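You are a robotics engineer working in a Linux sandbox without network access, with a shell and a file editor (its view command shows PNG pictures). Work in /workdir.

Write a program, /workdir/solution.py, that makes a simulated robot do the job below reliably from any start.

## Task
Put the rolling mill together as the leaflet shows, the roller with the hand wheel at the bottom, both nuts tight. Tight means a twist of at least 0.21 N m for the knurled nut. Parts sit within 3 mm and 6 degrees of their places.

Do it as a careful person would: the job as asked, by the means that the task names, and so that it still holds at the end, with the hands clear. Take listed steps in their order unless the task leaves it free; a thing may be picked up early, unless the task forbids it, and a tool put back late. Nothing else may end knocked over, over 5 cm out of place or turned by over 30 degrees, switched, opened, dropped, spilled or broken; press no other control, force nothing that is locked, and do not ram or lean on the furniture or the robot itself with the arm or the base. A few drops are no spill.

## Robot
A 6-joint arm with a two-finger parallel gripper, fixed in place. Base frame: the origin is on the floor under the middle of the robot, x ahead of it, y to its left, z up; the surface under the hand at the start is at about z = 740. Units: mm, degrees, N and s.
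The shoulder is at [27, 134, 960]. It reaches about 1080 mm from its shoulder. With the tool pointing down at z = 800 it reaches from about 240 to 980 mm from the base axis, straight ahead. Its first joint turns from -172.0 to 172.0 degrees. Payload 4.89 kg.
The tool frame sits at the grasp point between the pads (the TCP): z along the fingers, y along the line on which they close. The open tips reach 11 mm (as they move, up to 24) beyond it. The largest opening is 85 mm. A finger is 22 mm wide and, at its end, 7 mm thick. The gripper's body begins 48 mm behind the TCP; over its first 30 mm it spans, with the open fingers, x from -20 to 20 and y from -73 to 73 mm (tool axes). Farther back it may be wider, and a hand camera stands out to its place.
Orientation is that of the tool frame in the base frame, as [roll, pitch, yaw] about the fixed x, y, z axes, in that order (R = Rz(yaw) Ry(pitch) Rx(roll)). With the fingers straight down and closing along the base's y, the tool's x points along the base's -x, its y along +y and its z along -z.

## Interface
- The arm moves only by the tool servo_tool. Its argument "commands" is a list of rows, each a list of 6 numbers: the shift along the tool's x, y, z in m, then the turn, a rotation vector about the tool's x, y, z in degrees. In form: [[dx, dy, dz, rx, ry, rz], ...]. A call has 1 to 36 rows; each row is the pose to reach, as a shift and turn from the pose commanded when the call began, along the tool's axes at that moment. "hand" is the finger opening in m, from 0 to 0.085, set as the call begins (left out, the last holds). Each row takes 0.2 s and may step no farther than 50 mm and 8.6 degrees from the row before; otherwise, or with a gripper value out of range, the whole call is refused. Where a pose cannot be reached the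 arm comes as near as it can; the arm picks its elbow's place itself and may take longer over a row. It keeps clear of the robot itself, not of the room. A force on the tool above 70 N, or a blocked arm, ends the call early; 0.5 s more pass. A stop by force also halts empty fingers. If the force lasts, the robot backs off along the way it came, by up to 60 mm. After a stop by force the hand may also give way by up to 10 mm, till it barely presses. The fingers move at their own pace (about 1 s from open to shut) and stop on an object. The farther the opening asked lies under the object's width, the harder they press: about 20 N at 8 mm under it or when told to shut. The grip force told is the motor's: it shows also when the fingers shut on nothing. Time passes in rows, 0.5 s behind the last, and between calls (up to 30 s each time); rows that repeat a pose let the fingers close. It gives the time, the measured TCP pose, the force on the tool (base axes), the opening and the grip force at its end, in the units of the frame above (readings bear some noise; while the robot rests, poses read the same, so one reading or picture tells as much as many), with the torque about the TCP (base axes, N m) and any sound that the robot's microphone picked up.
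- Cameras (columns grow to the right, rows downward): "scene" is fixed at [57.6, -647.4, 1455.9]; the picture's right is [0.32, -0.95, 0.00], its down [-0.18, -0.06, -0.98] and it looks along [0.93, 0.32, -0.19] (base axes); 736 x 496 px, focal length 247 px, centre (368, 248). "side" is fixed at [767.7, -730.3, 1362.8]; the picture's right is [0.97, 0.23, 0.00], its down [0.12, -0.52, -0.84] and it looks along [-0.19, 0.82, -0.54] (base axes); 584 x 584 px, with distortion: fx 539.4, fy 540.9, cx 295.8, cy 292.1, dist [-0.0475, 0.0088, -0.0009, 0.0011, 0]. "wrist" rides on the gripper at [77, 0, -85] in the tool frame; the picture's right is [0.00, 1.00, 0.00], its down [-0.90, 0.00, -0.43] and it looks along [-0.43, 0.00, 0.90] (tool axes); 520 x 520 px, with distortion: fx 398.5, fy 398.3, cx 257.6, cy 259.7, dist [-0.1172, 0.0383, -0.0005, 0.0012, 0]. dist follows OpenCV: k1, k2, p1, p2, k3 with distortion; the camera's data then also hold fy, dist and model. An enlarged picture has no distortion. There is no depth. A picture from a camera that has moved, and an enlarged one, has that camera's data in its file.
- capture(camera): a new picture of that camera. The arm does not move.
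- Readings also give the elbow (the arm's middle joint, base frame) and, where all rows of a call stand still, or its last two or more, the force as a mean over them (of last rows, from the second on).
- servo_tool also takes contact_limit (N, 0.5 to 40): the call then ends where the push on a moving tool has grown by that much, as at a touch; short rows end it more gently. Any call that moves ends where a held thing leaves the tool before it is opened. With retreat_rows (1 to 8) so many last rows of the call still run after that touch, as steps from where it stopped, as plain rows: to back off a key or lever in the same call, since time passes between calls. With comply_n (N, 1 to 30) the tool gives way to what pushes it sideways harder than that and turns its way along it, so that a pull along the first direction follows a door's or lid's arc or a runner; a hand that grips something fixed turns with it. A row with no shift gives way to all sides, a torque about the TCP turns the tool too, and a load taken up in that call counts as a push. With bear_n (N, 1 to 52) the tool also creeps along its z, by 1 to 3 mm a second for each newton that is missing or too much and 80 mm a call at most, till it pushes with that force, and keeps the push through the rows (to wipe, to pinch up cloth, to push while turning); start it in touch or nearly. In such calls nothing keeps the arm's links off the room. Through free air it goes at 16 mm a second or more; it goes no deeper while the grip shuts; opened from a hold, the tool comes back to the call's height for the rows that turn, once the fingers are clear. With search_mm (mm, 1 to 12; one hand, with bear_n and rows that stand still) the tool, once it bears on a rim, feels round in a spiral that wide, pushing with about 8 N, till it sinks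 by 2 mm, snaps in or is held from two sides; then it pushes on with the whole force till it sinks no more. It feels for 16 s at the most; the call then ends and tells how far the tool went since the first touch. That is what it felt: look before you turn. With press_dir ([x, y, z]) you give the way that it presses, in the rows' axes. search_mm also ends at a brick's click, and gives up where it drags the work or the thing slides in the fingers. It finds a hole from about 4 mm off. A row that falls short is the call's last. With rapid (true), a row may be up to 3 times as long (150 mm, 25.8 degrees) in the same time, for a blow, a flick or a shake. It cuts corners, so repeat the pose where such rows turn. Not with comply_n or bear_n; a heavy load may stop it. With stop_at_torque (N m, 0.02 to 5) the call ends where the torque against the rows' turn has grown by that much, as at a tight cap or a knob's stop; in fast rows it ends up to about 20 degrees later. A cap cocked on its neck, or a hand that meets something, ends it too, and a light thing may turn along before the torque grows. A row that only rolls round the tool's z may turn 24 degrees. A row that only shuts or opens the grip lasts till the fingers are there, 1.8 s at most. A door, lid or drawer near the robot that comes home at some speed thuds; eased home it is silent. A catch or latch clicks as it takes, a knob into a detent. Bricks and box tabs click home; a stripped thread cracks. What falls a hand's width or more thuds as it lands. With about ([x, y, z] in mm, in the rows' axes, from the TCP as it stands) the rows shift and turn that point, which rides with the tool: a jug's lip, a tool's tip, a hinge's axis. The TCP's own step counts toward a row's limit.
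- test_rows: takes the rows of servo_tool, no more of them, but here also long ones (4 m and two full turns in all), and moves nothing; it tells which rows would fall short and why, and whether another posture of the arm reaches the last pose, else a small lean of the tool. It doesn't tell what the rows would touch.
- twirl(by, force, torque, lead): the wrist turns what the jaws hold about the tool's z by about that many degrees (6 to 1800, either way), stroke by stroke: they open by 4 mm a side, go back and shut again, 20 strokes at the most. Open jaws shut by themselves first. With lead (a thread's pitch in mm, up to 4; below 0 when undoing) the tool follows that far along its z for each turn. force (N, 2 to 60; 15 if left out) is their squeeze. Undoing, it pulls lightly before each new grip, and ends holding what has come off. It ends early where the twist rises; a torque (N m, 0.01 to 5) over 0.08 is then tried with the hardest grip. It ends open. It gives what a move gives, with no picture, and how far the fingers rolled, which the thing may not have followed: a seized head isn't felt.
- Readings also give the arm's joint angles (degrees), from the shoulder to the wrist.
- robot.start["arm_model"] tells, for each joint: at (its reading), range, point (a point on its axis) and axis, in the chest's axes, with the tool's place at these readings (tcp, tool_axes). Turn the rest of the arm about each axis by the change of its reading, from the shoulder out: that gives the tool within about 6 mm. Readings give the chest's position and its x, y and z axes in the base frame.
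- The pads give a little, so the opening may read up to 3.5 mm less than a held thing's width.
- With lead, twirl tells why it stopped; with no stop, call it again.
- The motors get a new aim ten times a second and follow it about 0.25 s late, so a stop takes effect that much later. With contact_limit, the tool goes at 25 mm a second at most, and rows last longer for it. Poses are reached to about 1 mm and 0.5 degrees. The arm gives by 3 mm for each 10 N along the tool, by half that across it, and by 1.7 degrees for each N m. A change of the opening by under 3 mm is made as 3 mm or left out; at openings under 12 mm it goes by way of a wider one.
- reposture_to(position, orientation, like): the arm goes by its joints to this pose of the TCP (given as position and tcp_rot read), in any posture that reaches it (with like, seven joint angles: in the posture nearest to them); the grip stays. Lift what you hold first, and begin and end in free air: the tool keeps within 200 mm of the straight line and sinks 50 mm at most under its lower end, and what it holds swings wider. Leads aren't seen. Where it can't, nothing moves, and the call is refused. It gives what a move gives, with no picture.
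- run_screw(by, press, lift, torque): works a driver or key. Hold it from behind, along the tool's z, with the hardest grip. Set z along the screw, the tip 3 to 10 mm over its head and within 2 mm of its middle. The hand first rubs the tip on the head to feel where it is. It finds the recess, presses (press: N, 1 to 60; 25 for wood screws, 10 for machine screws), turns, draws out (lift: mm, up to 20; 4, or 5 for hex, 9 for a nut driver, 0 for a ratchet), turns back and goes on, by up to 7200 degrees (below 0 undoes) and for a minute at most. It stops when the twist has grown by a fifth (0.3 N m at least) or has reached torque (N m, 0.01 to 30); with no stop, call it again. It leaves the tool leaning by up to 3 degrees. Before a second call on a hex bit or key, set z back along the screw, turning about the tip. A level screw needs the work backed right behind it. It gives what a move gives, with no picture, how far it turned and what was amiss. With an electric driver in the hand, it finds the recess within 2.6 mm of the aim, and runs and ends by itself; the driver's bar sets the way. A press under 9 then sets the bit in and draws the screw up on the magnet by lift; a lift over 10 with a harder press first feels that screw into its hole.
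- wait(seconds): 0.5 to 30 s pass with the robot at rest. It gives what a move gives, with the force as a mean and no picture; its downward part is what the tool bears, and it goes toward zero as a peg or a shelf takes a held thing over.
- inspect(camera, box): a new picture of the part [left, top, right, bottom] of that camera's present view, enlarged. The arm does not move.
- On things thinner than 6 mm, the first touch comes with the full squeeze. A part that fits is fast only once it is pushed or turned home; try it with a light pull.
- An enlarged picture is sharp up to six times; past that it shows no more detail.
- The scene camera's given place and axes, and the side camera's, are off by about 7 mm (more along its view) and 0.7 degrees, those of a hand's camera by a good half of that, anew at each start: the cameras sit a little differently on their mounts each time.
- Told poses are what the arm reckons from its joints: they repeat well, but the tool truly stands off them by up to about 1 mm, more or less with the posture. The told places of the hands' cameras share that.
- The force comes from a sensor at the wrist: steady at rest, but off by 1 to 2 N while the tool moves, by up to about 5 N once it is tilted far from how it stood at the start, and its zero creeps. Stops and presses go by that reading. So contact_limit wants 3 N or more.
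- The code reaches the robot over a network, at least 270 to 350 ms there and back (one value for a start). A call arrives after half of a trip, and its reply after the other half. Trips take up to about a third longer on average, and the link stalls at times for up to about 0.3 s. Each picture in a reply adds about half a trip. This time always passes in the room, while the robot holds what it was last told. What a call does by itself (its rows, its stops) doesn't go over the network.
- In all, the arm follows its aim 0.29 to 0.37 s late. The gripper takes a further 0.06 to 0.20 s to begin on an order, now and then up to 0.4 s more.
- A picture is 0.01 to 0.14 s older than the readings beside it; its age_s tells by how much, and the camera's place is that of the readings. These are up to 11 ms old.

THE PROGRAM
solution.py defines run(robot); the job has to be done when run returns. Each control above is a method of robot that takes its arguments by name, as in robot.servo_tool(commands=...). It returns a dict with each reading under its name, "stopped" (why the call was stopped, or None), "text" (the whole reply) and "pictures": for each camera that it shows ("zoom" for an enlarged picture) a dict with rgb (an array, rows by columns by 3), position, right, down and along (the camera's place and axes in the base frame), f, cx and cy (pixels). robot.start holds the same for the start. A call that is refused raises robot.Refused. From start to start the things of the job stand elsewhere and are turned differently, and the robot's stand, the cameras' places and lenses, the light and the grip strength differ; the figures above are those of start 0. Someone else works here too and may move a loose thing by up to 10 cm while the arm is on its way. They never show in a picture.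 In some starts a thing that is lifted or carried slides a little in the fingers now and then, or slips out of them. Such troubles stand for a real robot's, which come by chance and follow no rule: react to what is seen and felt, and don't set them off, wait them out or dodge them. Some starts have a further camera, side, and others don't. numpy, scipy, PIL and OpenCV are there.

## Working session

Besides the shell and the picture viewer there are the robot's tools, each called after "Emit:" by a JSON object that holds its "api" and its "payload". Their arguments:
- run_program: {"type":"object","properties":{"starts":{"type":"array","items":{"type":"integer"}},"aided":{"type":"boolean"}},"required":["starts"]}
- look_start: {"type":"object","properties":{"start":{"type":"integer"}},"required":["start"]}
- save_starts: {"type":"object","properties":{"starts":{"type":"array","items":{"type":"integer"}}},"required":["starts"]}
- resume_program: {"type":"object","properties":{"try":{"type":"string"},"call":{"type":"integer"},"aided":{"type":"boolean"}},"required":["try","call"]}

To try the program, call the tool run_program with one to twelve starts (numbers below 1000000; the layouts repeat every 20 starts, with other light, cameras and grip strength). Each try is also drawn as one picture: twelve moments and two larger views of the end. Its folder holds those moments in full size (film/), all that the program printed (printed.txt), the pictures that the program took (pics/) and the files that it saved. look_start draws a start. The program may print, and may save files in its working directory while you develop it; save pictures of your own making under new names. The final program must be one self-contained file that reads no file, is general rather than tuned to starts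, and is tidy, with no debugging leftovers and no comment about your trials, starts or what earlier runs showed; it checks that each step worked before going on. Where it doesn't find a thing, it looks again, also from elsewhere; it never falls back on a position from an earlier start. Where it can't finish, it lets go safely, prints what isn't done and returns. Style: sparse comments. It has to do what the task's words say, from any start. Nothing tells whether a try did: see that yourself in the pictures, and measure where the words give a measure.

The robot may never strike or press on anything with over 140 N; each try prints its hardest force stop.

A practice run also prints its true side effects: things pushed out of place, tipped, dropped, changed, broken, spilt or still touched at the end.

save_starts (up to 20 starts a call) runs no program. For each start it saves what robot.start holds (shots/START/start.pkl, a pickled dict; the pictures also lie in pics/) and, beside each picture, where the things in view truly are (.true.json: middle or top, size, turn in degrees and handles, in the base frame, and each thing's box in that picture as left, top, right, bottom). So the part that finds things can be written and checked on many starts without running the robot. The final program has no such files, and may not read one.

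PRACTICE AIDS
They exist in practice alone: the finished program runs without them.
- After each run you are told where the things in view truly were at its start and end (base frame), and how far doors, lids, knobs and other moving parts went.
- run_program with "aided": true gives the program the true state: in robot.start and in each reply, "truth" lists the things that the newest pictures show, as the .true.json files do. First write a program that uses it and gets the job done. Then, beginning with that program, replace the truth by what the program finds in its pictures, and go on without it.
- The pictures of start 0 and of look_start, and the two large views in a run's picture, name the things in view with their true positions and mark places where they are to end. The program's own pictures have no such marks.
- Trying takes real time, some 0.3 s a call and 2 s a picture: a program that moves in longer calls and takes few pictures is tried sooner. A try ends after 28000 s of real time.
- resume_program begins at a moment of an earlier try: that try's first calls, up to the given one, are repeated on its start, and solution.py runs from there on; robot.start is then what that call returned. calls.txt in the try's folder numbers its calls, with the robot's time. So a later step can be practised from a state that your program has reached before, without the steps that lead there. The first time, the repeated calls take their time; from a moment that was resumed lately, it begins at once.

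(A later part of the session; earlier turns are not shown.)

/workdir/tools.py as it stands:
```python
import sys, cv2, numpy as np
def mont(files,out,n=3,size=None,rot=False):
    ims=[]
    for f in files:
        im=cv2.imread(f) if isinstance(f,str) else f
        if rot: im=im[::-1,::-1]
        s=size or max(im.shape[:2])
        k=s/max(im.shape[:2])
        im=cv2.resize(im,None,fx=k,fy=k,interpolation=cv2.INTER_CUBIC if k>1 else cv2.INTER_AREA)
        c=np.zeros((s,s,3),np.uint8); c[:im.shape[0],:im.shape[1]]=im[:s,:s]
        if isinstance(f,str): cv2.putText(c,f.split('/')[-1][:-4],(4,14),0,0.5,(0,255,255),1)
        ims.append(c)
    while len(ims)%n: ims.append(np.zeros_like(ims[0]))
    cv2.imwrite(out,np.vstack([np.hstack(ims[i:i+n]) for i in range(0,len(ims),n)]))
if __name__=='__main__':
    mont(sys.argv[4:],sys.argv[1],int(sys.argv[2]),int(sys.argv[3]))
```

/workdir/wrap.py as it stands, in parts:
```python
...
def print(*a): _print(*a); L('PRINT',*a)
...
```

```bash
cd /workdir && cat src/c_vision.py src/d_search.py; cat wrap.py inject.py lg.sh replay.py
```

```text
# ---------------------------------------------------------------- fitting models to pictures

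class View:
    """An undistorted picture; `told` is the camera pose that came with it."""

    def __init__(self, picture, mount=EYE, opening=85.0):
        self.rgb, self.f = picture['rgb'], picture['f']
        self.centre = np.array([picture['cx'], picture['cy']]) - 0.5
        axes = np.array([picture['right'], picture['down'], picture['along']], float).T
        self.told = pose(Rotation.from_matrix(axes).as_matrix(), picture['position'])
        self.camera = self.told @ mount
        self.hand = hand_shape(round(opening), False), self.told @ inv(CAMERA)
        self.size = np.array(self.rgb.shape[1::-1])
        self.tones, self.blurs = self.rgb.astype(np.float32) + 14, {}

    def pixels(self, points):
        return points[:, :2] / np.maximum(points[:, 2:], 1) * self.f + self.centre

    def project(self, points):
        return self.pixels(apply(inv(self.camera), np.atleast_2d(points)))

    def rays(self, uv):
        uv = np.atleast_2d(uv)
        return np.c_[(uv - self.centre) / self.f, np.ones(len(uv))] @ self.camera[:3, :3].T

    def on_level(self, uv, z):
        rays, eye = self.rays(uv), self.camera[:3, 3]
        return eye + rays * (z - eye[2]) / np.minimum(rays[:, 2:], -1e-3)

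    def inside(self, uv, margin=2):
        return np.all((uv > margin) & (uv < self.size - 1 - margin), axis=-1)

    def covered(self, shapes, grow=0.0):
        """The pixels that show any of the (shape, pose) pairs, grown by so many mm."""
        mask = np.zeros(self.rgb.shape[:2], np.uint8)
        for shape, T in shapes:
            for piece in shape.pieces:
                q = apply(inv(self.camera) @ T, piece)
                if q[:, 2].max() > 20:
                    q[:, 2] = np.maximum(q[:, 2], 20)
                    corners = cv2.convexHull(self.pixels(q).round().astype(np.int32))
                    cv2.fillConvexPoly(mask, corners, 1)
                    cv2.polylines(mask, [corners], True, 1, 1 + int(2 * grow * self.f / q[:, 2].mean()))
        return mask > 0

    def shows(self, points, blockers):
        """Which points are in the picture and not behind the hand or one of the (shape, pose) pairs."""
        shown = self.inside(self.project(points))
        for shape, T in [self.hand, *blockers]:
            shown[shown] = ~shape.hides(apply(inv(T), self.camera[:3, 3]), apply(inv(T), points[shown]))
        return shown

    def scale(self, point):
        """The size of a pixel at a point."""
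        return apply(inv(self.camera), point)[2] / self.f

    def blurred(self, blur):
        if blur not in self.blurs:
            self.blurs[blur] = cv2.GaussianBlur(self.tones, (0, 0), blur)
        return self.blurs[blur]

    def drop_thin_lines(self):
        self.tones, self.blurs = cv2.medianBlur(self.rgb, 7).astype(np.float32) + 14, {}

    def hues(self):
        tones = np.log(self.blurred(1.0))
        return tones[..., :2] - tones[..., 1:]

    def sample(self, uv, blur):
        flat = uv.reshape(len(uv), -1, 2).astype(np.float32)
        values = cv2.remap(self.blurred(blur), flat, None, cv2.INTER_LINEAR, borderMode=cv2.BORDER_REPLICATE)
        return values.reshape(uv.shape[:-1] + (3,))


class Matches:
    """Pairs a shape's visible edge points with picture edges up to `reach` mm away."""

    def __init__(self, view, shape, T, reach, blockers=()):
        C = inv(view.camera) @ T
        i, p, rim, self.spacing = shape.outline(inv(C)[:3, 3])
        q = apply(C, p)
        keep = view.inside(view.pixels(q), 4) & (q[:, 2] > 20)
        for other, B in [view.hand, *blockers] if blockers is not None else []:
            k = np.flatnonzero(keep)
            B = inv(B) @ view.camera
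            keep[k] = ~other.hides(B[:3, 3], apply(B, q[k]), grow=0.4)
        self.view, self.index, self.p, self.rim, q = view, i[keep], p[keep], rim[keep], q[keep]
        self.count = len(q)
        self.line, self.weight, self.offset = np.zeros((self.count, 3)), np.zeros(self.count), np.zeros(self.count)
        if not self.count:
            return
        self.mm = np.median(q[:, 2]) / view.f
        uv = view.pixels(q)
        along = view.pixels(q + 0.1 * shape.t[self.index] @ C[:3, :3].T) - uv
        length = np.linalg.norm(along, axis=1) * self.mm / 0.1
        along = unit(along)
        normal = along[:, ::-1] * [-1, 1]
        stride = 2.0 ** np.clip(np.round(np.log2(reach / self.mm / 7)), -0.5, 3)
        n = int(max(reach / self.mm, 2.5) / stride) + 2
        s = np.arange(-n, n + 1) * stride
        beside = np.array([-1.5, 0, 1.5]) * max(stride, 0.4 / self.mm)
        grid = uv[:, None, None] + s[:, None, None] * normal[:, None, None] + beside[:, None] * along[:, None, None]
        profile = view.sample(grid, max(0.7, 0.6 * stride)).mean(2)
        rise = profile[:, 2:] - profile[:, :-2]
        slope = np.linalg.norm(rise / profile.mean(1, keepdims=True), axis=2)
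        contrast = np.linalg.norm(rise / profile[:, 1:-1], axis=2)[:, 1:-1]
        a, b, c = slope[:, :-2], slope[:, 1:-1], slope[:, 2:]
        merit = np.sqrt(contrast) * np.exp(-(s[2:-2] / s[-1]) ** 2 * 1.2) * ((b > a) & (b >= c))
        best = np.arange(self.count), merit.argmax(1)
        a, b, c = a[best], b[best], c[best]
        found = s[2:-2][best[1]] + stride * np.clip(0.5 * (c - a) / np.maximum(2 * b - a - c, 1e-6), -0.5, 0.5)
        hit = uv + found[:, None] * normal
        self.line = np.c_[normal, -np.sum(normal * (hit - view.centre), 1) / view.f]
        self.offset = found * self.mm
        self.weight = (np.clip((contrast[best] - 0.03) / 0.12, 0, 1) * (merit[best] > 0) * np.minimum(length, 1)
                       * np.where(self.rim, 1, 0.5))
        self.length = np.minimum(length, 1) * np.where(self.rim, 1, 0.5)

    def misses(self, C):
        """How far in mm each point lies off its edge, with the shape at C in the camera's frame."""
        q = apply(C, self.p)
        return np.sum(q * self.line, 1) / q[:, 2] * self.mm * self.view.f

    def support(self):
        """The length of edge that is borne out by the picture, and the length that is in view."""
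        if not self.count:
            return 0.0, 0.0
        good = self.weight * np.exp(-(self.offset / max(0.4, 0.9 * self.mm)) ** 2)
        return good.sum() * self.spacing, self.length.sum() * self.spacing


def fit(shape, T, views, reaches=(4, 2.5, 1.5, 0.8, 0.6), slack=(30, 30, 30, 30, 30, 30), blockers=(), anchor=None):
    """Refines a pose; `slack` is how far it may stray from `anchor` along and about its own axes.

    Returns the pose and the share of its edges that the pictures bear out.
    """
    anchor = T if anchor is None else anchor
    stiff = 1 / np.asarray(slack, float) ** 2
    for reach in reaches:
        matches = [m for m in (Matches(v, shape, T, reach, blockers) for v in views) if m.count]
        for _ in range(4):
            H, g = np.diag(stiff), stiff * untwist(inv(anchor) @ T)
            for m in matches:
                C = inv(m.view.camera) @ T
                q, miss = apply(C, m.p), m.misses(C)
                n = m.line @ C[:3, :3] * (m.mm * m.view.f / q[:, 2:])
                J = np.c_[n, np.radians(np.cross(m.p, n))]
                spread = max(0.35 * reach, 0.5 * m.mm)
                w = m.weight / (1 + (miss / spread) ** 2) ** 2 / (3 * spread) ** 2
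                H, g = H + J.T @ (J * w[:, None]), g + J.T @ (miss * w)
            T = T @ twist(-np.linalg.solve(H, g))
    good, seen = np.sum([Matches(v, shape, T, 0.8, blockers).support() for v in views], axis=0)
    return T, good / max(seen, 30)


# ---------------------------------------------------------------- searching pictures

def edge_maps(view, reach, known):
    """For twelve directions: how well an edge that runs that way is matched within `reach` pixels.

    What the known shapes cover counts neither for nor against a match.
    """
    blur = float(np.clip(np.round(reach / 2) / 2, 0.8, 2.5))
    tones = view.blurred(blur)
    gx, gy = (cv2.Sobel(tones, cv2.CV_32F, *d) / tones * (blur / 3) for d in ((1, 0), (0, 1)))
    a, b, c = np.sum(gx * gx, 2), np.sum(gx * gy, 2), np.sum(gy * gy, 2)
    strength, across = np.clip((np.sqrt(a + c) - 0.06) / 0.2, 0, 1), np.arctan2(2 * b, a - c)
    disc = cv2.getStructuringElement(cv2.MORPH_ELLIPSE, (2 * max(1, round(0.6 * reach)) + 1,) * 2)
    maps = [cv2.dilate(strength * np.maximum(-np.cos(across - np.float32(k * np.pi / 6)), 0) ** 3, disc)
            for k in range(12)]
    maps = np.array([cv2.GaussianBlur(m, (0, 0), 0.5 * reach) for m in maps]) - 0.4
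    maps[:, [0, -1]] = maps[:, :, [0, -1]] = maps[:, view.covered(known, 1.5)] = -0.05
    return maps


def grid(half, step):
    s = np.arange(-np.ceil(half / step), np.ceil(half / step) + 1) * step
    return box(s, s, [0])


def search(kind, view, families, offsets, reach, keep, maps):
    """Tries all poses at all offsets and returns the best distinct ones.

    The poses of a family show the camera the same side of the shape.
    """
    shape, to_camera = kind.shape, inv(view.camera)
    moves = (offsets @ to_camera[:3, :3].T).astype(np.float32)
    (width, height), found = view.size, []
    for poses in families:
        C = to_camera @ np.array(poses)
        eye = inv(C[0])[:3, 3]
        i, p, rim, spacing = shape.outline(eye, 150)
        weight = np.linalg.norm(np.cross(shape.t[i], unit(eye - p)), axis=1) * np.where(rim, 1, 0.5) * spacing
        q, t = C[:, :3, :3] @ p.T + C[:, :3, 3:], C[:, :3, :3] @ shape.t[i].T
        runs = np.arctan2(t[:, 1] - t[:, 2] * q[:, 1] / q[:, 2], t[:, 0] - t[:, 2] * q[:, 0] / q[:, 2])
        layer = (np.round(runs * 12 / np.pi).astype(np.int32) % 12 * height)[:, None]
        x, y, z = (q[:, None, k].astype(np.float32) + moves[:, k, None] for k in range(3))
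        z = np.float32(view.f) / np.maximum(z, 1)
        u = np.clip(x * z + np.float32(view.centre[0] + 0.5), 0, width - 1).astype(np.int32)
        v = np.clip(y * z + np.float32(view.centre[1] + 0.5), 0, height - 1).astype(np.int32)
        scores = maps.ravel()[(layer + v) * width + u] @ weight.astype(np.float32)
        found += [(s.max(), T, offsets[s.argmax()]) for s, T in zip(scores, poses)]
    best = []
    for _, T, offset in sorted(found, key=lambda f: -f[0])[:12 * keep]:
        T = shift(offset) @ T
        if len(best) < keep and all(np.any(np.greater(kind.gap(T, B), (2 * reach, 100 * reach / shape.radius)))
                                    for B in best):
            best.append(T)
    return best


def lying_poses(rests, at, step):
    return [[shift(at) @ turn(Z, yaw) @ rest] for rest in rests for yaw in np.arange(0, 360, step)]


def tumbled_poses(kind, view, at, step):
    """Families that turn each side of a part to the camera, at every roll."""
    sight = unit(view.camera[:3, 3] - at)
    facing = shift(at) @ pose(Rotation.align_vectors([sight], [Z])[0].as_matrix())
    rolls = facing @ np.array([turn(Z, roll) for roll in np.arange(0, 360, step)])
    families = []
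    for polar in np.arange(step / 2, 180, step):
        for azimuth in np.linspace(0, 360, int(360 / step * np.sin(np.radians(polar))) + 1, endpoint=False):
            side = turn(Y, -polar) @ turn(Z, -azimuth)
            if np.argmax(kind.twins[:, :3, :3] @ side[2, :3] @ [1, 0.01, 0.02]) == 0:
                families.append(rolls @ side)
    return families


def best_fit(kind, view, guesses, reaches, slack, blockers=()):
    return max((fit(kind.shape, T, [view], reaches, slack, blockers) for T in guesses), key=lambda found: found[1])


def levelled(kind, T):
    """The nearest pose in which a part rests on a level ground, and which of its axes is then upright."""
    T, up = max(((S, rest[2, :3]) for S in T @ kind.twins for rest in kind.rests), key=lambda c: c[0][2, :3] @ c[1])
    return T @ pose(Rotation.align_vectors([T[2, :3]], [up])[0].as_matrix()), np.abs(up) > 0.5


def settle(kind, view, T, share, blockers):
    """Takes a small part to stand level where that fits about as well."""
    S, upright = levelled(kind, T)
    S, level = fit(kind.shape, S, [view], (2, 1.5, 1, 1, 0.6), np.r_[5, 5, 5, np.where(upright, 5, 0.05)], blockers)
    return (S, max(level, share)) if kind.small and level > share - 0.05 else (T, share)


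def recognise(kind, view, at, spread, blockers):
    """The best pose for a part that is seen about so many mm from a point, and how well it fits."""
    def guesses(families, reach, keep):
        maps = edge_maps(view, reach / view.scale(at), [view.hand])
        return search(kind, view, families, grid(spread, reach) @ view.camera[:3, :3].T, reach, keep, maps)

    reaches, slack = (3, 2, 1.5, 1, 1, 0.6), kind.slack(12, 30)
    lying = guesses(lying_poses(kind.rests, at, 10 if kind.small else 3), 2 if kind.small else 2.5, 4)
    found = best_fit(kind, view, lying, reaches, slack, blockers)
    if kind.small or found[1] < kind.sure + 0.1:
        tumbled = guesses(tumbled_poses(kind, view, at, 12), 2 if kind.small else 4.5, 6)
        found = max(found, best_fit(kind, view, tumbled, reaches if kind.small else (6, 4, *reaches), slack, blockers),
                    key=lambda f: f[1])
    return settle(kind, view, *found, blockers)


def oddness(view, mm):
    """How much each pixel stands out from its ground."""
    tones = np.log(view.blurred(0.7))
    d = tones - np.log(cv2.medianBlur(view.rgb, 2 * int(32 / mm) + 1).astype(np.float32) + 14)
    odd = np.abs(d.mean(2)) + 2 * np.abs(d[..., 0] - d[..., 1]) + np.abs(d[..., 1] - d[..., 2])
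    busy = np.sqrt(sum(cv2.Sobel(tones, cv2.CV_32F, *way) ** 2 for way in ((1, 0), (0, 1))).sum(2)) / 3
    return 0.6 * np.minimum(odd, 0.7) + 0.8 * np.minimum(busy, 0.7)


def spots(view, level, known):
    """Places where something small stands out from its ground, the plainest first."""
    mm = view.scale(view.on_level(view.size / 2, level)[0])
    strength = cv2.GaussianBlur(oddness(view, mm) * ~view.covered([view.hand, *known], 3), (0, 0), 8 / mm)
    centred = cv2.GaussianBlur(np.clip(strength - 0.25, 0, 0.25), (0, 0), 9 / mm)
    around = np.ones((2 * int(10 / mm) + 1,) * 2)
    strength = cv2.dilate(strength, around)
    peaks = (centred == cv2.dilate(centred, around)) & (centred > 0.02)
    peaks = cv2.connectedComponentsWithStats(peaks.astype(np.uint8))[3][1:].astype(int)
    return sorted([(strength[v, u], view.on_level([u, v], level)[0]) for u, v in peaks], key=lambda s: -s[0])


def blue_patches(view, level):
    """Where a picture shows a large blue thing within reach, the largest first."""
    hues = view.hues()
    hues -= np.median(hues, axis=(0, 1))
    blue = (hues.sum(2) < -0.85) & (hues[..., 1] < -0.4)
    _, _, stats, centres = cv2.connectedComponentsWithStats(blue.astype(np.uint8))
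    places = view.on_level(centres[1:], level)
    patches = [(n * view.scale(p) ** 2, p) for n, p in zip(stats[1:, 4], places) if 300 < np.hypot(*p[:2]) < 1050]
    return [p for area, p in sorted(patches, key=lambda patch: -patch[0]) if area > 1500]


# ---- development logging
import pickle, time, traceback
_log=open('log.txt','w'); _S={'robot':None,'n':0,'views':{}, 'job':None,'t0':time.time()}
np.set_printoptions(precision=2,suppress=True,linewidth=200)
def L(*a):
    _print(*a,file=_log); _log.flush()
_print=print
def print(*a): _print(*a); L('PRINT',*a)
class _Robot:
    def __init__(s,r): s._r=r; s.start=r.start; s.Refused=r.Refused
    def __getattr__(s,n):
        f=getattr(s._r,n)
        def call(**k):
            r=f(**k); _S['n']+=1; _S['reply']=r
            if n!='inspect':
                o={a:(round(b,4) if isinstance(b,float) else b) for a,b in k.items() if a!='commands'}
                extra={a:b for a,b in r.items() if a not in ('time','position','tcp_rot','contact_force','mean force','torque','opening','grasp_force','joint angles','elbow','chest position','chest axes','stopped','text','pictures','truth') and not a.startswith('joints allow')}
                L(f"  [{_S['n']}] {n} {len(k.get('commands',[]))} {o} t={r['time']:.0f} p={r['position']} F={r['contact_force']} op={r['opening']} g={r['grasp_force']}"+(f" tq={r['torque'][2]}" if _S.get('nut') else ''),('STOP '+str(r['stopped'])[:130]) if r['stopped'] else '', extra or '')
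            return r
        return call
def _draw(view,items,name):
    im=np.clip(255*(view.rgb[:,:,::-1]/255.)**(1/1.3),0,255).astype(np.uint8).copy()
    for shape,T,bl in items:
        m=Matches(view,shape,T,0.8,bl)
        if not m.count: continue
        for (u,v),w,o in zip(view.project(apply(T,m.p)),m.weight,m.offset):
            cv2.circle(im,(int(u*16),int(v*16)),12,(0,255,0) if w>0.2 and abs(o)<max(0.35,0.8*m.mm) else (255,0,255),-1,cv2.LINE_AA,4)
    cv2.imwrite(name+'.jpg',im)
_look=Arm.look
def look(s,*a,**k):
    v=_look(s,*a,**k); v.n=_S['n']; v.fits={}; v.all=[]; _flush(); _S['view']=v
    j=_S['job']; p=dict(_S['reply']['pictures']['zoom']); p['rgb']=cv2.imencode('.png',p['rgb'])[1]
    v.rec=dict(pic=p,mount=s.mount,opening=s.opening,things=[(t.kind.name,t.T,t.place) for t in j.room.things],mill=j.room.mill,held=j.held,part=j.part and j.part.name,truth=_S['reply'].get('truth'),hue=j.scout.board_hue,args=a,table=j.room.table,q=s.q)
    pickle.dump(v.rec,open(f'v{v.n:03d}.pkl','wb'))
    return v
Arm.look=look
def _flush():
    v=_S.get('view')
    if v is not None: _draw(v,[f[1:] for f in v.fits.values()],f'o{v.n:03d}')
_fit=fit
def fit(shape,T,views,reaches=(4,2.5,1.5,.8,.6),slack=(30,)*6,blockers=(),anchor=None):
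    T,s=_fit(shape,T,views,reaches,slack,blockers,anchor); v=views[0]; v.all.append((shape,T,s))
    if s>v.fits.get(id(shape),(0,))[0]: v.fits[id(shape)]=(s,shape,T,blockers)
    return T,s
_names={id(k.shape):k.name for k in globals().copy().values() if isinstance(k,Kind)}
def _shares():
    v=_S['view']; return f'v{v.n} '+' '.join(f'{_names[i]}={f[0]:.2f}' for i,f in v.fits.items())
def _rel(T): return untwist(inv(_S['job'].room.mill)@T)
def _hook(cls,name,after):
    f=getattr(cls,name)
    def g(s,*a,**k):
        try: r=f(s,*a,**k)
        except Trouble as e:
            L(f'{name}: TROUBLE {e}',_shares()); raise
        L(f'{name}:',*after(s,r,*a,**k)); return r
    setattr(cls,name,g)
def _sits(s,r,k,p):
    fs=[(T,sh) for shape,T,sh in _S['view'].all if shape is k.shape]; G=s.room.mill@p
    return r,k.name,untwist(inv(G)@k.nearest(fs[0][0],G)),f'{fs[0][1]:.2f}','rivals',' '.join(f'{(inv(G)@T)[2,3]:.0f}:{sh:.2f}' for T,sh in fs[1:]),_shares(),f"real {time.time()-_S['t0']:.0f}"
_hook(Scout,'calibrate',lambda s,r,v:(r,untwist(s.arm.mount),_shares()))
_hook(Scout,'refit_mill',lambda s,r,*a:(r,untwist(s.room.mill),_shares()))
_hook(Scout,'find_leaflet',lambda s,r:(_rel(s.room.things[-1].T),s.board_hue,_shares()))
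_hook(Scout,'identify',lambda s,r,k,at,sp:(r,_rel(shift(at))[:3],_shares()))
_hook(Scout,'search_mill',lambda s,r,k:(k.name,s.room.lacks(k)))
_hook(Scout,'survey',lambda s,r,k,near=None:([f'\n    {t.kind.name} {_rel(t.T)[:3]} tilt {angle(t.kind.nearest(t.T,EYE)[:3,2],Z):.0f}' for t in s.room.loose() if t.kind in k] if near is not None or len(k)>1 else []))
_hook(Scout,'refresh',lambda s,r,t:(r,_rel(t.T),_shares()))
_hook(Scout,'sits',_sits)
_hook(Job,'approach',lambda s,r,k:(k.name,'direct' if r[1].fitting else f'rest {untwist(r[1].rest)[3:]}',f'w={r[1].grip.width} open={r[1].opening} cost={r[1].grip.cost} lean={lean_of(r[1].tool(r[0])):.0f}'))
_hook(Job,'take',lambda s,r,*a:(untwist(s.held),))
_hook(Job,'sight_part',lambda s,r,v:(r,untwist(s.held),_shares()))
_hook(Job,'aim',lambda s,r,p,h:(_rel(s.arm.T@s.held),))
_hook(Job,'lower',lambda s,r,p,e:(f'end {e:.1f} got {r:.1f}',))
_hook(Job,'set_down',lambda s,r:(_rel(s.room.things[-1].T),))
_hook(Scout,'study',lambda s,r,t:(_rel(t.T),))
_hook(Job,'screw',lambda s,r,p:(f'{r:.2f}',))
_tighten=Job.tighten
def tighten(s):
    _S['nut']=1; r=_tighten(s); _S['nut']=0; L(f'tighten: {r:.2f}'); return r
Job.tighten=tighten
_leads=leads_on
def leads_on(*a):
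    r=_leads(*a); L('leads_on:',r,_rel(a[2].T)); return r
_init=Job.__init__
def init(s,r): _init(s,r); _S['job']=s
Job.__init__=init
_run=run
def run(robot):
    try: _run(_Robot(robot))
    except Exception: L(traceback.format_exc()); _print(traceback.format_exc()[-300:])
    _flush()


# ---- injected drops (practice only)
_carry=Job.carry; _I={}
def carry(s,path,**o):
    if 'rng' not in _I: _I['rng']=np.random.default_rng(int(s.arm.lens['rgb'].sum())); _I['done']=set()
    rng=_I['rng']; key=tuple(np.round(_rel(s.goal)[:3]/10))
    if o.get('stride')==30 and s.plan.fitting and key not in _I['done']:
        _I['done'].add(key)
        if rng.random()<DROP.get(s.part,0):
            _carry(s,path[:max(1,round(rng.uniform(0.6,1.0)*len(path)))],**o)
            L('INJECT',s.part.name,_rel(s.arm.T@s.held)); _print('INJECT',s.part.name,_rel(s.arm.T@s.held)[:3].round())
            s.arm.set_opening(min(85,s.plan.grip.width+20)); s.arm.set_opening(s.plan.grip.width-SQUEEZE)
            return _carry(s,[s.arm.T])
    return _carry(s,path,**o)
Job.carry=carry
DROP={SADDLE:0.5,SPRING:0.5,PRESSURE:0.5,NUT:0.5,FEED:0.5}
_rescue=plan_rescue
def plan_rescue(room,q,t):
    p=_rescue(room,q,t); L('rescue:',_rel(t.T),p and (round(p.grip.width),round(p.grip.cost),untwist(p.grip.tool).round(0))); return p
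#!/bin/bash
# lg.sh run from-regex nlines [calls]
sed -n "/$2/,\$p" runs/$1/log.txt | sed -E 's/\{"joints allow.*//; s/; the commanded pose.*//; s/the force on the tool changed by as much as was asked/touch/; s/  +/ /g; s/servo_tool //' | if [ -z "$4" ]; then grep -v -E '^ \[.*g=[0-9.]+ ?$'; else cat; fi | grep -v -E '^(refit_mill: True|survey:$)' | head -$3 | cut -c1-170
from dev import *
import core as C
K={k.name:k for k in vars(C).values() if isinstance(k,Kind)}
class FakeArm:
    def __init__(s,v): s.v=v
    def look(s,*a): return s.v
def load(run,n):
    r=pickle.load(open(f'{run}/v{n:03d}.pkl','rb')); p=dict(r['pic']); p['rgb']=cv2.imdecode(p['rgb'],1)
    v=View(p,r['mount'],r['opening']); room=Room(); room.mill=r['mill']; room.table=r['mill'][2,3]-9
    room.things=[Thing(K[n],T,pl) for n,T,pl in r['things']]
    sc=Scout(FakeArm(v),room); sc.board_hue=r['hue']
    return v,room,sc,r
```

```bash
cd /workdir && ./lg.sh 018_start233 'INJECT knurled' 90
```

```text
INJECT knurled nut [ 42. -19. 137.5 0. 0. -0. ]
PRINT Starting the step anew: the knurled nut slipped out of the fingers.
identify: True [ -6.82 -179.1 8. ] v345 knurled nut=0.69
survey: 
 knurled nut [ -1.73 -176.82 13.78] tilt 83
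refresh: False [ -1.73 -176.82 13.78 63.83 64.05 -72.52] v347 knurled nut=0.42
approach: TROUBLE the knurled nut is no longer where it was v347 knurled nut=0.42
PRINT Starting the step anew: the knurled nut is no longer where it was.
find_leaflet: [ -1.88 162.84 -8.93 0.01 0.01 0.11] [0.09 0.27] v351 leaflet=0.75
identify: True [ 0.24 -185.85 7.83] v354 knurled nut=0.63
survey: 
 knurled nut [ -2.37 -181.19 13.95] tilt 82
refresh: True [ -8.57 -177.56 4.96 59.41 60.79 -75.86] v356 knurled nut=0.56
refresh: False [ -8.57 -177.56 4.96 59.41 60.79 -75.86] v358 knurled nut=0.44
approach: TROUBLE the knurled nut is no longer where it was v358 knurled nut=0.44
PRINT Starting the step anew: the knurled nut is no longer where it was.
find_leaflet: [ -0.18 162.8 -8.99 -0.01 -0.01 0.04] [0.09 0.27] v362 leaflet=0.74
identify: True [ -1.82 -186.06 7.88] v365 knurled nut=0.68
survey: 
 knurled nut [ 8.97 -181.32 14.72] tilt 101
refresh: False [ 8.97 -181.32 14.72 76.58 -78.57 65. ] v367 knurled nut=0.48
approach: TROUBLE the knurled nut is no longer where it was v367 knurled nut=0.48
PRINT Starting the step anew: the knurled nut is no longer where it was.
find_leaflet: [ -1.36 162.65 -8.91 0.02 0.02 0.13] [0.09 0.27] v371 leaflet=0.75
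identify: True [ 0.89 -186.67 7.83] v374 knurled nut=0.65
survey: 
 knurled nut [ -3.45 -181.96 13.95] tilt 81
refresh: True [ 5.18 -177.28 5.33 -74.54 -74.03 -65.53] v376 knurled nut=0.57
refresh: True [ -0.6 -177.56 -3.49 80.96 80.48 -60.8 ] v378 knurled nut=0.56
refresh: True [ -1.59 -179.37 3.43 75.19 74.71 -65.17] v380 knurled nut=0.66
study: [ -1.59 -179.37 3.43 75.19 74.71 -65.17]
refresh: True [ 1.11 -184.64 11.96 91.09 90.6 -51.96] v382 knurled nut=0.61
refresh: False [ 1.11 -184.64 11.96 91.09 90.6 -51.96] v384 knurled nut=0.48
approach: TROUBLE the knurled nut is no longer where it was v384 knurled nut=0.48
PRINT Starting the step anew: the knurled nut is no longer where it was.
find_leaflet: [ -1.6 162.57 -8.91 0.02 0.02 0.1 ] [0.09 0.27] v388 leaflet=0.74
identify: True [ 3.69 -186.46 7.86] v391 knurled nut=0.67
survey: 
 knurled nut [ -0.46 -181.37 14.72] tilt 102
refresh: False [ -0.46 -181.37 14.72 77.17 -79.02 64.02] v393 knurled nut=0.46
approach: TROUBLE the knurled nut is no longer where it was v393 knurled nut=0.46
PRINT Starting the step anew: the knurled nut is no longer where it was.
find_leaflet: [ -1.38 161.89 -8.93 0.01 0.01 0.13] [0.09 0.27] v397 leaflet=0.77
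identify: True [ 1.14 -186.35 7.98] v400 knurled nut=0.68
survey: 
 knurled nut [ 11.42 -181.59 14.85] tilt 102
refresh: False [ 11.42 -181.59 14.85 77.38 -78.27 64.15] v402 knurled nut=0.48
approach: TROUBLE the knurled nut is no longer where it was v402 knurled nut=0.48
PRINT Starting the step anew: the knurled nut is no longer where it was.
PRINT Stopped: the knurled nut could not be fitted. Not fitted: knurled nut, feed table.
```

```bash
cd /workdir && for s in 187 207 220 221 222 223 228 233; do echo == $s; cat runs/018_start$s/printed.txt | cut -c1-110 | uniq -c; done; ls runs/018_start233 | grep -v -E '^(v|o)[0-9]'
```

```text
== 187
      1 Starting the step anew: the mill frame is not where it was.
      1 INJECT spring block [ 31. -18. 180.]
      1 Starting the step anew: the spring block slipped out of the fingers.
      1 INJECT pressure block [-42.  -0. 140.]
      1 Starting the step anew: the pressure block slipped out of the fingers.
      1 INJECT pressure block [ 22. -45. 147.]
      1 Starting the step anew: the pressure block slipped out of the fingers.
      1 Starting the step anew: the knurled nut has slid too far in the fingers.
      1 Nut tight: 0.33 N m.
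      1 INJECT knurled nut [ 66. -48. 156.]
      1 Starting the step anew: the knurled nut slipped out of the fingers.
      4 Starting the step anew: the knurled nut is no longer where it was.
      2 Starting the step anew: the fingers did not get hold of the knurled nut.
      1 Stopped: the knurled nut could not be fitted. Not fitted: knurled nut, feed table.
== 207
      1 INJECT bronze saddle [-33. -27. 159.]
      1 Starting the step anew: the bronze saddle slipped out of the fingers.
      1 INJECT spring block [  0.  38. 157.]
      1 Starting the step anew: the spring block slipped out of the fingers.
      1 INJECT spring block [ 31. -18. 180.]
      1 Starting the step anew: the spring block slipped out of the fingers.
      1 INJECT pressure block [ 95. -39. 145.]
      1 Starting the step anew: the pressure block slipped out of the fingers.
      1 INJECT pressure block [ 25. -39. 153.]
      1 Starting the step anew: the pressure block slipped out of the fingers.
      1 INJECT knurled nut [-42.  19. 138.]
      1 Starting the step anew: the knurled nut slipped out of the fingers.
      1 Nut tight: 0.36 N m.
      1 INJECT knurled nut [ 33. -33. 174.]
      1 Starting the step anew: the knurled nut slipped out of the fingers.
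      1 Nut tight: 0.34 N m.
      1 The mill is put together.
== 220
      1 INJECT bronze saddle [ 46.  -6. 173.]
      1 Starting the step anew: the bronze saddle slipped out of the fingers.
      1 INJECT spring block [ 52.   7. 146.]
      1 Starting the step anew: the spring block slipped out of the fingers.
      1 INJECT pressure block [ 28.   0. 142.]
      1 Starting the step anew: the pressure block slipped out of the fingers.
      7 Starting the step anew: no pressure block was found that the hand has room to take.
      1 Stopped: the pressure block could not be fitted. Not fitted: pressure block, yoke, knurled nut, knurled nut, f
== 221
      1 Nut tight: 0.29 N m.
      1 INJECT knurled nut [ 90. -33. 156.]
      1 Starting the step anew: the knurled nut slipped out of the fingers.
      1 Nut tight: 0.31 N m.
      1 The mill is put together.
== 222
      1 INJECT bronze saddle [ 42.  -0. 139.]
      1 Starting the step anew: the bronze saddle slipped out of the fingers.
      1 INJECT spring block [-35.  -1. 184.]
      1 Starting the step anew: the spring block slipped out of the fingers.
      1 INJECT pressure block [-16. -15. 163.]
      5 Starting the step anew: the pressure block slipped out of the fingers.
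      1 INJECT pressure block [ 85.  21. 149.]
      1 Starting the step anew: the pressure block slipped out of the fingers.
      1 INJECT knurled nut [-36.  20. 175.]
      2 Starting the step anew: the knurled nut slipped out of the fingers.
      1 Nut tight: 0.45 N m.
      1 Starting the step anew: the knurled nut slipped out of the fingers.
      1 Nut tight: 0.33 N m.
      1 The mill is put together.
== 223
      1 INJECT bronze saddle [ 57.  -3. 174.]
      1 Starting the step anew: the bronze saddle slipped out of the fingers.
      1 INJECT spring block [-16.  -2. 178.]
      1 Starting the step anew: the spring block slipped out of the fingers.
      1 Starting the step anew: the spring block is no longer where it was.
      1 INJECT spring block [ 48.  -3. 180.]
      1 Starting the step anew: the spring block slipped out of the fingers.
      1 INJECT knurled nut [ -7. -13. 156.]
      1 Starting the step anew: the knurled nut slipped out of the fingers.
      5 Starting the step anew: the knurled nut is no longer where it was.
      1 Nut tight: 0.25 N m.
      1 INJECT knurled nut [115. -53. 141.]
      1 Starting the step anew: the knurled nut slipped out of the fingers.
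      1 Nut tight: 0.35 N m.
      1 The mill is put together.
== 228
      1 Starting the step anew: the fingers did not get hold of the bronze saddle.
      1 INJECT bronze saddle [-42.   0. 139.]
      1 Starting the step anew: the bronze saddle slipped out of the fingers.
      1 INJECT bronze saddle [ 32. -42. 149.]
      1 Starting the step anew: the bronze saddle slipped out of the fingers.
      1 INJECT spring block [ 71. -50. 156.]
      1 Starting the step anew: the spring block slipped out of the fingers.
      1 INJECT pressure block [-42.   0. 140.]
      1 Starting the step anew: the pressure block slipped out of the fingers.
      1 Nut tight: 0.54 N m.
      1 INJECT knurled nut [ 55. -23. 169.]
      1 Starting the step anew: the knurled nut slipped out of the fingers.
      1 Nut tight: 0.46 N m.
      1 INJECT feed table [ 63. -73. 110.]
      1 Starting the step anew: the feed table slipped out of the fingers.
      1 The mill is put together.
== 233
      1 INJECT bronze saddle [-34. -14. 165.]
      1 Starting the step anew: the bronze saddle slipped out of the fingers.
      1 INJECT spring block [ 71.  25. 135.]
      2 Starting the step anew: the spring block slipped out of the fingers.
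      1 Nut tight: 0.33 N m.
      1 INJECT knurled nut [ 42. -19. 138.]
      1 Starting the step anew: the knurled nut slipped out of the fingers.
      6 Starting the step anew: the knurled nut is no longer where it was.
      1 Stopped: the knurled nut could not be fitted. Not fitted: knurled nut, feed table.
calls.txt
film
film.png
log.txt
pics
printed.txt
solution.py
```

```bash
cd /workdir && python3 tools.py tmp/a.png 3 400 runs/018_start233/o344.jpg runs/018_start233/o345.jpg runs/018_start233/o347.jpg runs/018_start233/o354.jpg runs/018_start233/o356.jpg runs/018_start233/o380.jpg; ls runs/018_start233/o34*
```

```text
runs/018_start233/o342.jpg
runs/018_start233/o344.jpg
runs/018_start233/o345.jpg
runs/018_start233/o347.jpg
runs/018_start233/o349.jpg
```

View /workdir/tmp/a.png

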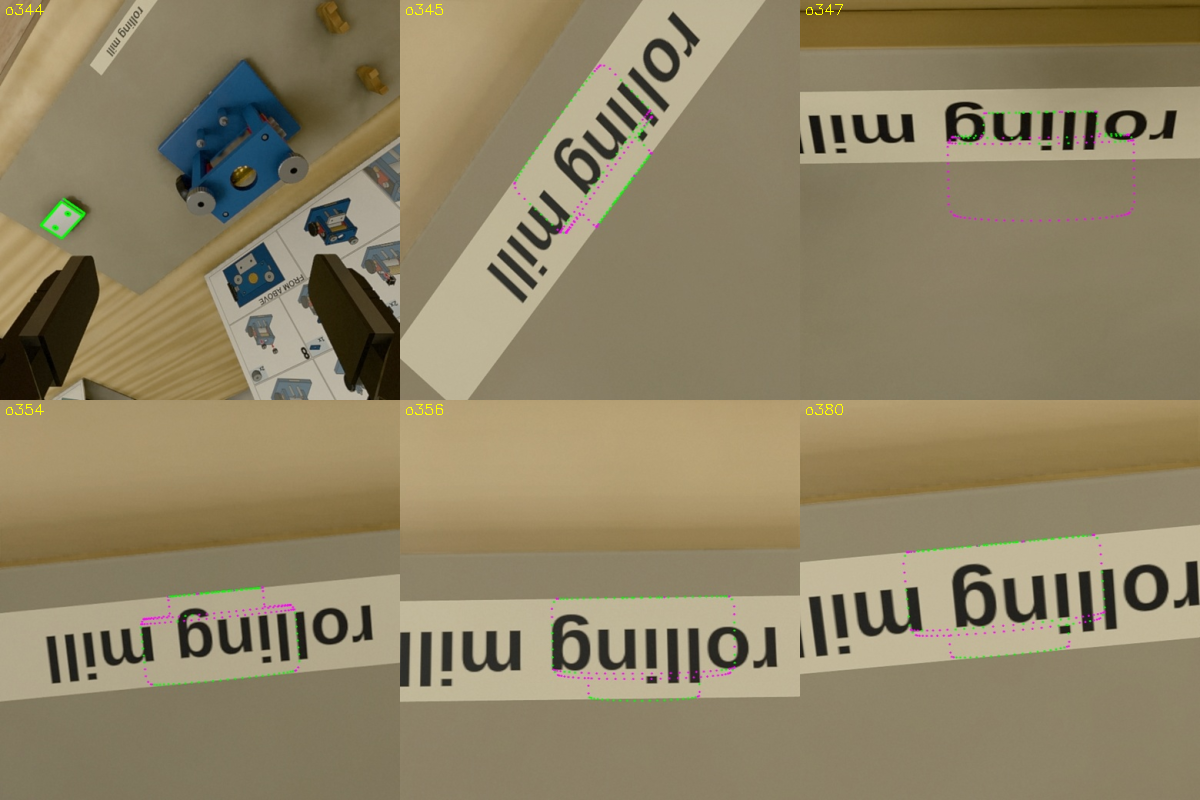

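```bash
cd /workdir && cat > tmp/st.py <<'E'
import re,glob,collections,numpy as np
S=collections.defaultdict(list)
for f in sorted(glob.glob('runs/01[3678]_*/log.txt')):
    for l in open(f):
        m=re.match(r'identify: True \[(.*?)\] v(\d+) (.*)',l)
        if m:
            p=np.array(m[1].split(),float); sh=re.findall(r'([a-z ]+)=([\d.]+)',m[3]); k,s=max(sh,key=lambda a:float(a[1]))
            S[k.strip()].append((float(s),f[5:17],int(m[2]),p.round().astype(int).tolist()))
for k,v in S.items():
    s=np.array([a[0] for a in v]); print(k,len(s),np.percentile(s,[0,2,5,10,25,50,90]).round(2))
for k in ('knurled nut','pressure block','spring block','bronze saddle'):
    print(k); 
    for a in sorted(S[k])[:26 if k[0]=='k' else 6]: print('  ',*a)
E
python3 tmp/st.py
```

```text
feed table 52 [0.73 0.74 0.8  0.82 0.87 0.9  0.94]
bronze saddle 92 [0.76 0.78 0.81 0.83 0.87 0.91 0.95]
spring block 95 [0.85 0.86 0.87 0.89 0.9  0.92 0.95]
knurled nut 122 [0.63 0.63 0.66 0.67 0.72 0.78 0.84]
pressure block 100 [0.7  0.81 0.83 0.86 0.88 0.9  0.94]
plain roller 45 [0.6  0.6  0.61 0.65 0.67 0.7  0.75]
pattern roller 45 [0.79 0.8  0.8  0.83 0.86 0.87 0.9 ]
yoke 46 [0.75 0.82 0.83 0.85 0.87 0.95 0.98]
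knurled nut
   0.63 017_start206 10 [-156, 63, 8]
   0.63 018_start223 362 [-12, -179, 8]
   0.63 018_start233 354 [0, -186, 8]
   0.64 017_start202 29 [120, -206, 8]
   0.64 017_start211 12 [-156, 62, 8]
   0.65 018_start233 374 [1, -187, 8]
   0.66 013_start150 271 [6, -116, 8]
   0.66 013_start153 228 [17, -181, 8]
   0.66 016_start162 11 [111, -206, 8]
   0.66 018_start187 578 [7, -187, 9]
   0.67 017_start204 275 [8, -183, 8]
   0.67 017_start204 285 [-4, -182, 8]
   0.67 018_start187 550 [10, -184, 8]
   0.67 018_start223 371 [-3, -185, 8]
   0.67 018_start223 398 [1, -186, 9]
   0.67 018_start233 391 [4, -186, 8]
   0.68 017_start209 128 [196, -206, 9]
   0.68 018_start223 389 [1, -187, 9]
   0.68 018_start233 365 [-2, -186, 8]
   0.68 018_start233 400 [1, -186, 8]
   0.69 013_start155 18 [131, -199, 8]
   0.69 018_start187 559 [3, -186, 9]
   0.69 018_start187 569 [6, -186, 9]
   0.69 018_start233 345 [-7, -179, 8]
   0.7 018_start223 380 [-2, -186, 9]
   0.71 013_start150 258 [-50, -142, 8]
pressure block
   0.7 013_start147 203 [-132, -108, 6]
   0.77 018_start220 307 [-132, -102, 12]
   0.81 017_start211 13 [143, -170, 8]
   0.81 018_start207 15 [276, -170, 8]
   0.83 018_start187 15 [276, -171, 8]
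   0.83 018_start222 255 [175, 4, 8]
spring block
   0.85 013_start148 103 [117, 125, 8]
   0.85 016_start163 13 [48, 112, 8]
   0.86 016_start161 12 [225, 125, 8]
   0.87 016_start156 13 [353, -136, 8]
   0.87 016_start162 10 [216, -161, 8]
   0.87 018_start223 177 [6, -30, 66]
bronze saddle
   0.76 018_start220 9 [85, -155, 8]
   0.78 016_start160 9 [84, -154, 8]
   0.78 017_start200 9 [83, -154, 8]
   0.79 017_start204 9 [1, -118, 8]
   0.8 013_start152 9 [95, -158, 7]
   0.81 016_start172 9 [95, -159, 8]
```

```bash
cd /workdir && ./lg.sh 018_start187 'INJECT knurled' 75 | grep -v find_leaflet
```

```text
INJECT knurled nut [ 66.04 -47.73 156.41 -0.02 0.06 -0.02]
 [462] 1 {'hand': 0.0477} t=1187 p=[440.2, -587.1, 926.6] F=[0.9, 0.0, 0.5] op=48.1 g=0.1 {'heard': 'thud'}
PRINT Starting the step anew: the knurled nut slipped out of the fingers.
identify: False [ -5.38 -180.13 7.95] v470 knurled nut=0.60
identify: False [-84. -24. 30.] v480 knurled nut=0.50
identify: False [-84. -24. 30.] v482 knurled nut=0.35
identify: False [-84. -24. 30.] v484 knurled nut=0.53
identify: False [-84. -24. 30.] v486 knurled nut=0.42
identify: False [-84. 24. 12.] v488 knurled nut=0.46
identify: False [-84. 24. 12.] v490 knurled nut=0.66
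identify: False [-84. 24. 12.] v493 knurled nut=0.46
identify: True [-84. 24. 12.] v496 knurled nut=0.76
search_mill: knurled nut False
survey: 
 knurled nut [-78.44 37.78 12.71] tilt 74
refresh: False [-78.44 37.78 12.71 -30.46 69.94 40.68] v498 knurled nut=0.57
study: [-78.44 37.78 12.71 -30.46 69.94 40.68]
rescue: [-78.44 37.78 12.71 -30.46 69.94 40.68] (12, 22, array([-31., 7., 4., -71., 77., -72.]))
refresh: False [-78.44 37.78 12.71 -30.46 69.94 40.68] v500 knurled nut=0.44
approach: TROUBLE the knurled nut is no longer where it was v500 knurled nut=0.44
PRINT Starting the step anew: the knurled nut is no longer where it was.
identify: False [-78. -24. 24.] v516 knurled nut=0.41
identify: False [-78. -24. 24.] v518 knurled nut=0.35
identify: False [-78. -24. 24.] v520 knurled nut=0.53
identify: False [-78. -24. 24.] v522 knurled nut=1.00
identify: False [-54. -30. 72.] v524 
identify: False [-54. -30. 72.] v526 knurled nut=0.63
identify: False [-54. -30. 72.] v528 knurled nut=0.90
identify: False [-54. -30. 72.] v530 knurled nut=0.58
identify: False [-84. -42. 6.] v532 knurled nut=0.43
identify: False [-84. -42. 6.] v534 knurled nut=0.35
identify: False [-84. -42. 6.] v536 knurled nut=0.38
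identify: False [-84. -42. 6.] v538 knurled nut=0.38
search_mill: knurled nut True
identify: False [ 16.52 -257.02 8.25] v541 knurled nut=0.41
identify: False [ -61.29 -258.92 8.22] v542 knurled nut=0.40
identify: False [-219.49 -258.21 8.16] v545 knurled nut=0.30
identify: True [ 9.75 -184.12 8.18] v550 knurled nut=0.67
survey: 
 knurled nut [ 17.94 -178.3 14.09] tilt 87
refresh: False [ 17.94 -178.3 14.09 67.74 67.16 -70.79] v552 knurled nut=0.35
approach: TROUBLE the knurled nut is no longer where it was v552 knurled nut=0.35
PRINT Starting the step anew: the knurled nut is no longer where it was.
identify: True [ 2.56 -186.23 8.75] v559 knurled nut=0.69
survey: 
 knurled nut [ 12.23 -181.4 15.62] tilt 102
refresh: False [ 12.23 -181.4 15.62 78.83 -76.14 62.33] v561 knurled nut=0.43
approach: TROUBLE the knurled nut is no longer where it was v561 knurled nut=0.43
PRINT Starting the step anew: the knurled nut is no longer where it was.
identify: True [257.07 -97.11 18.85] v568 feed table=0.93
identify: True [ 5.8 -186.35 8.55] v569 knurled nut=0.69
survey: 
 knurled nut [ 11.41 -181.77 15.41] tilt 102
refresh: False [ 11.41 -181.77 15.41 78.27 -77.36 62.96] v571 knurled nut=0.47
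approach: TROUBLE the knurled nut is no longer where it was v571 knurled nut=0.47
PRINT Starting the step anew: the knurled nut is no longer where it was.
identify: True [ 7.03 -186.57 8.67] v578 knurled nut=0.66
survey: 
 knurled nut [ 11.64 -181.77 14.79] tilt 80
refresh: True [ 5.34 -178.94 7.17 -73.96 74.8 66.57] v580 knurled nut=0.62
refresh: True [ 11.64 -179.03 1.57 -54.39 55.08 78.17] v582 knurled nut=0.56
refresh: True [ 11.41 -179.46 4.41 -59.72 60.47 75.43] v584 knurled nut=0.66
study: [ 11.41 -179.46 4.41 -59.72 60.47 75.43]
refresh: True [ 14.06 -175.92 -6.28 84.06 -85.93 58.64] v586 knurled nut=0.60
refresh: True [ 14.19 -177.27 -5.48 78.21 -79.74 63.81] v588 knurled nut=0.66
study: [ 14.19 -177.27 -5.48 78.21 -79.74 63.81]
rescue: [ 14.19 -177.27 -5.48 78.21 -79.74 63.81] (12, 58, array([ 35., -1., -1., -59., -71., 78.]))
refresh: True [ 11.53 -178.61 -1.9 75.45 -76.95 65.91] v590 knurled nut=0.61
approach: knurled nut rest [ -0.92 -103.19 1.28] w=11.630821535093823 open=27.630821535093823 cost=57.7261166997503 lean=11
take: TROUBLE the fingers did not get hold of the knurled nut v590 knurled nut=0.61
PRINT Starting the step anew: the fingers did not get hold of the knurled nut.
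```

```bash
cd /workdir && ls runs/018_start187/o4[6-9]* | tr '\n' ' ' | sed 's#runs/018_start187/##g'; R=runs/018_start187; python3 tools.py tmp/a.png 4 380 $R/o472.jpg $R/o474.jpg $R/o476.jpg $R/o478.jpg $R/o480.jpg $R/o490.jpg $R/o496.jpg $R/o498.jpg
```

```text
o467.jpg o469.jpg o470.jpg o472.jpg o474.jpg o476.jpg o478.jpg o480.jpg o482.jpg o484.jpg o486.jpg o488.jpg o490.jpg o493.jpg o496.jpg o498.jpg 
```

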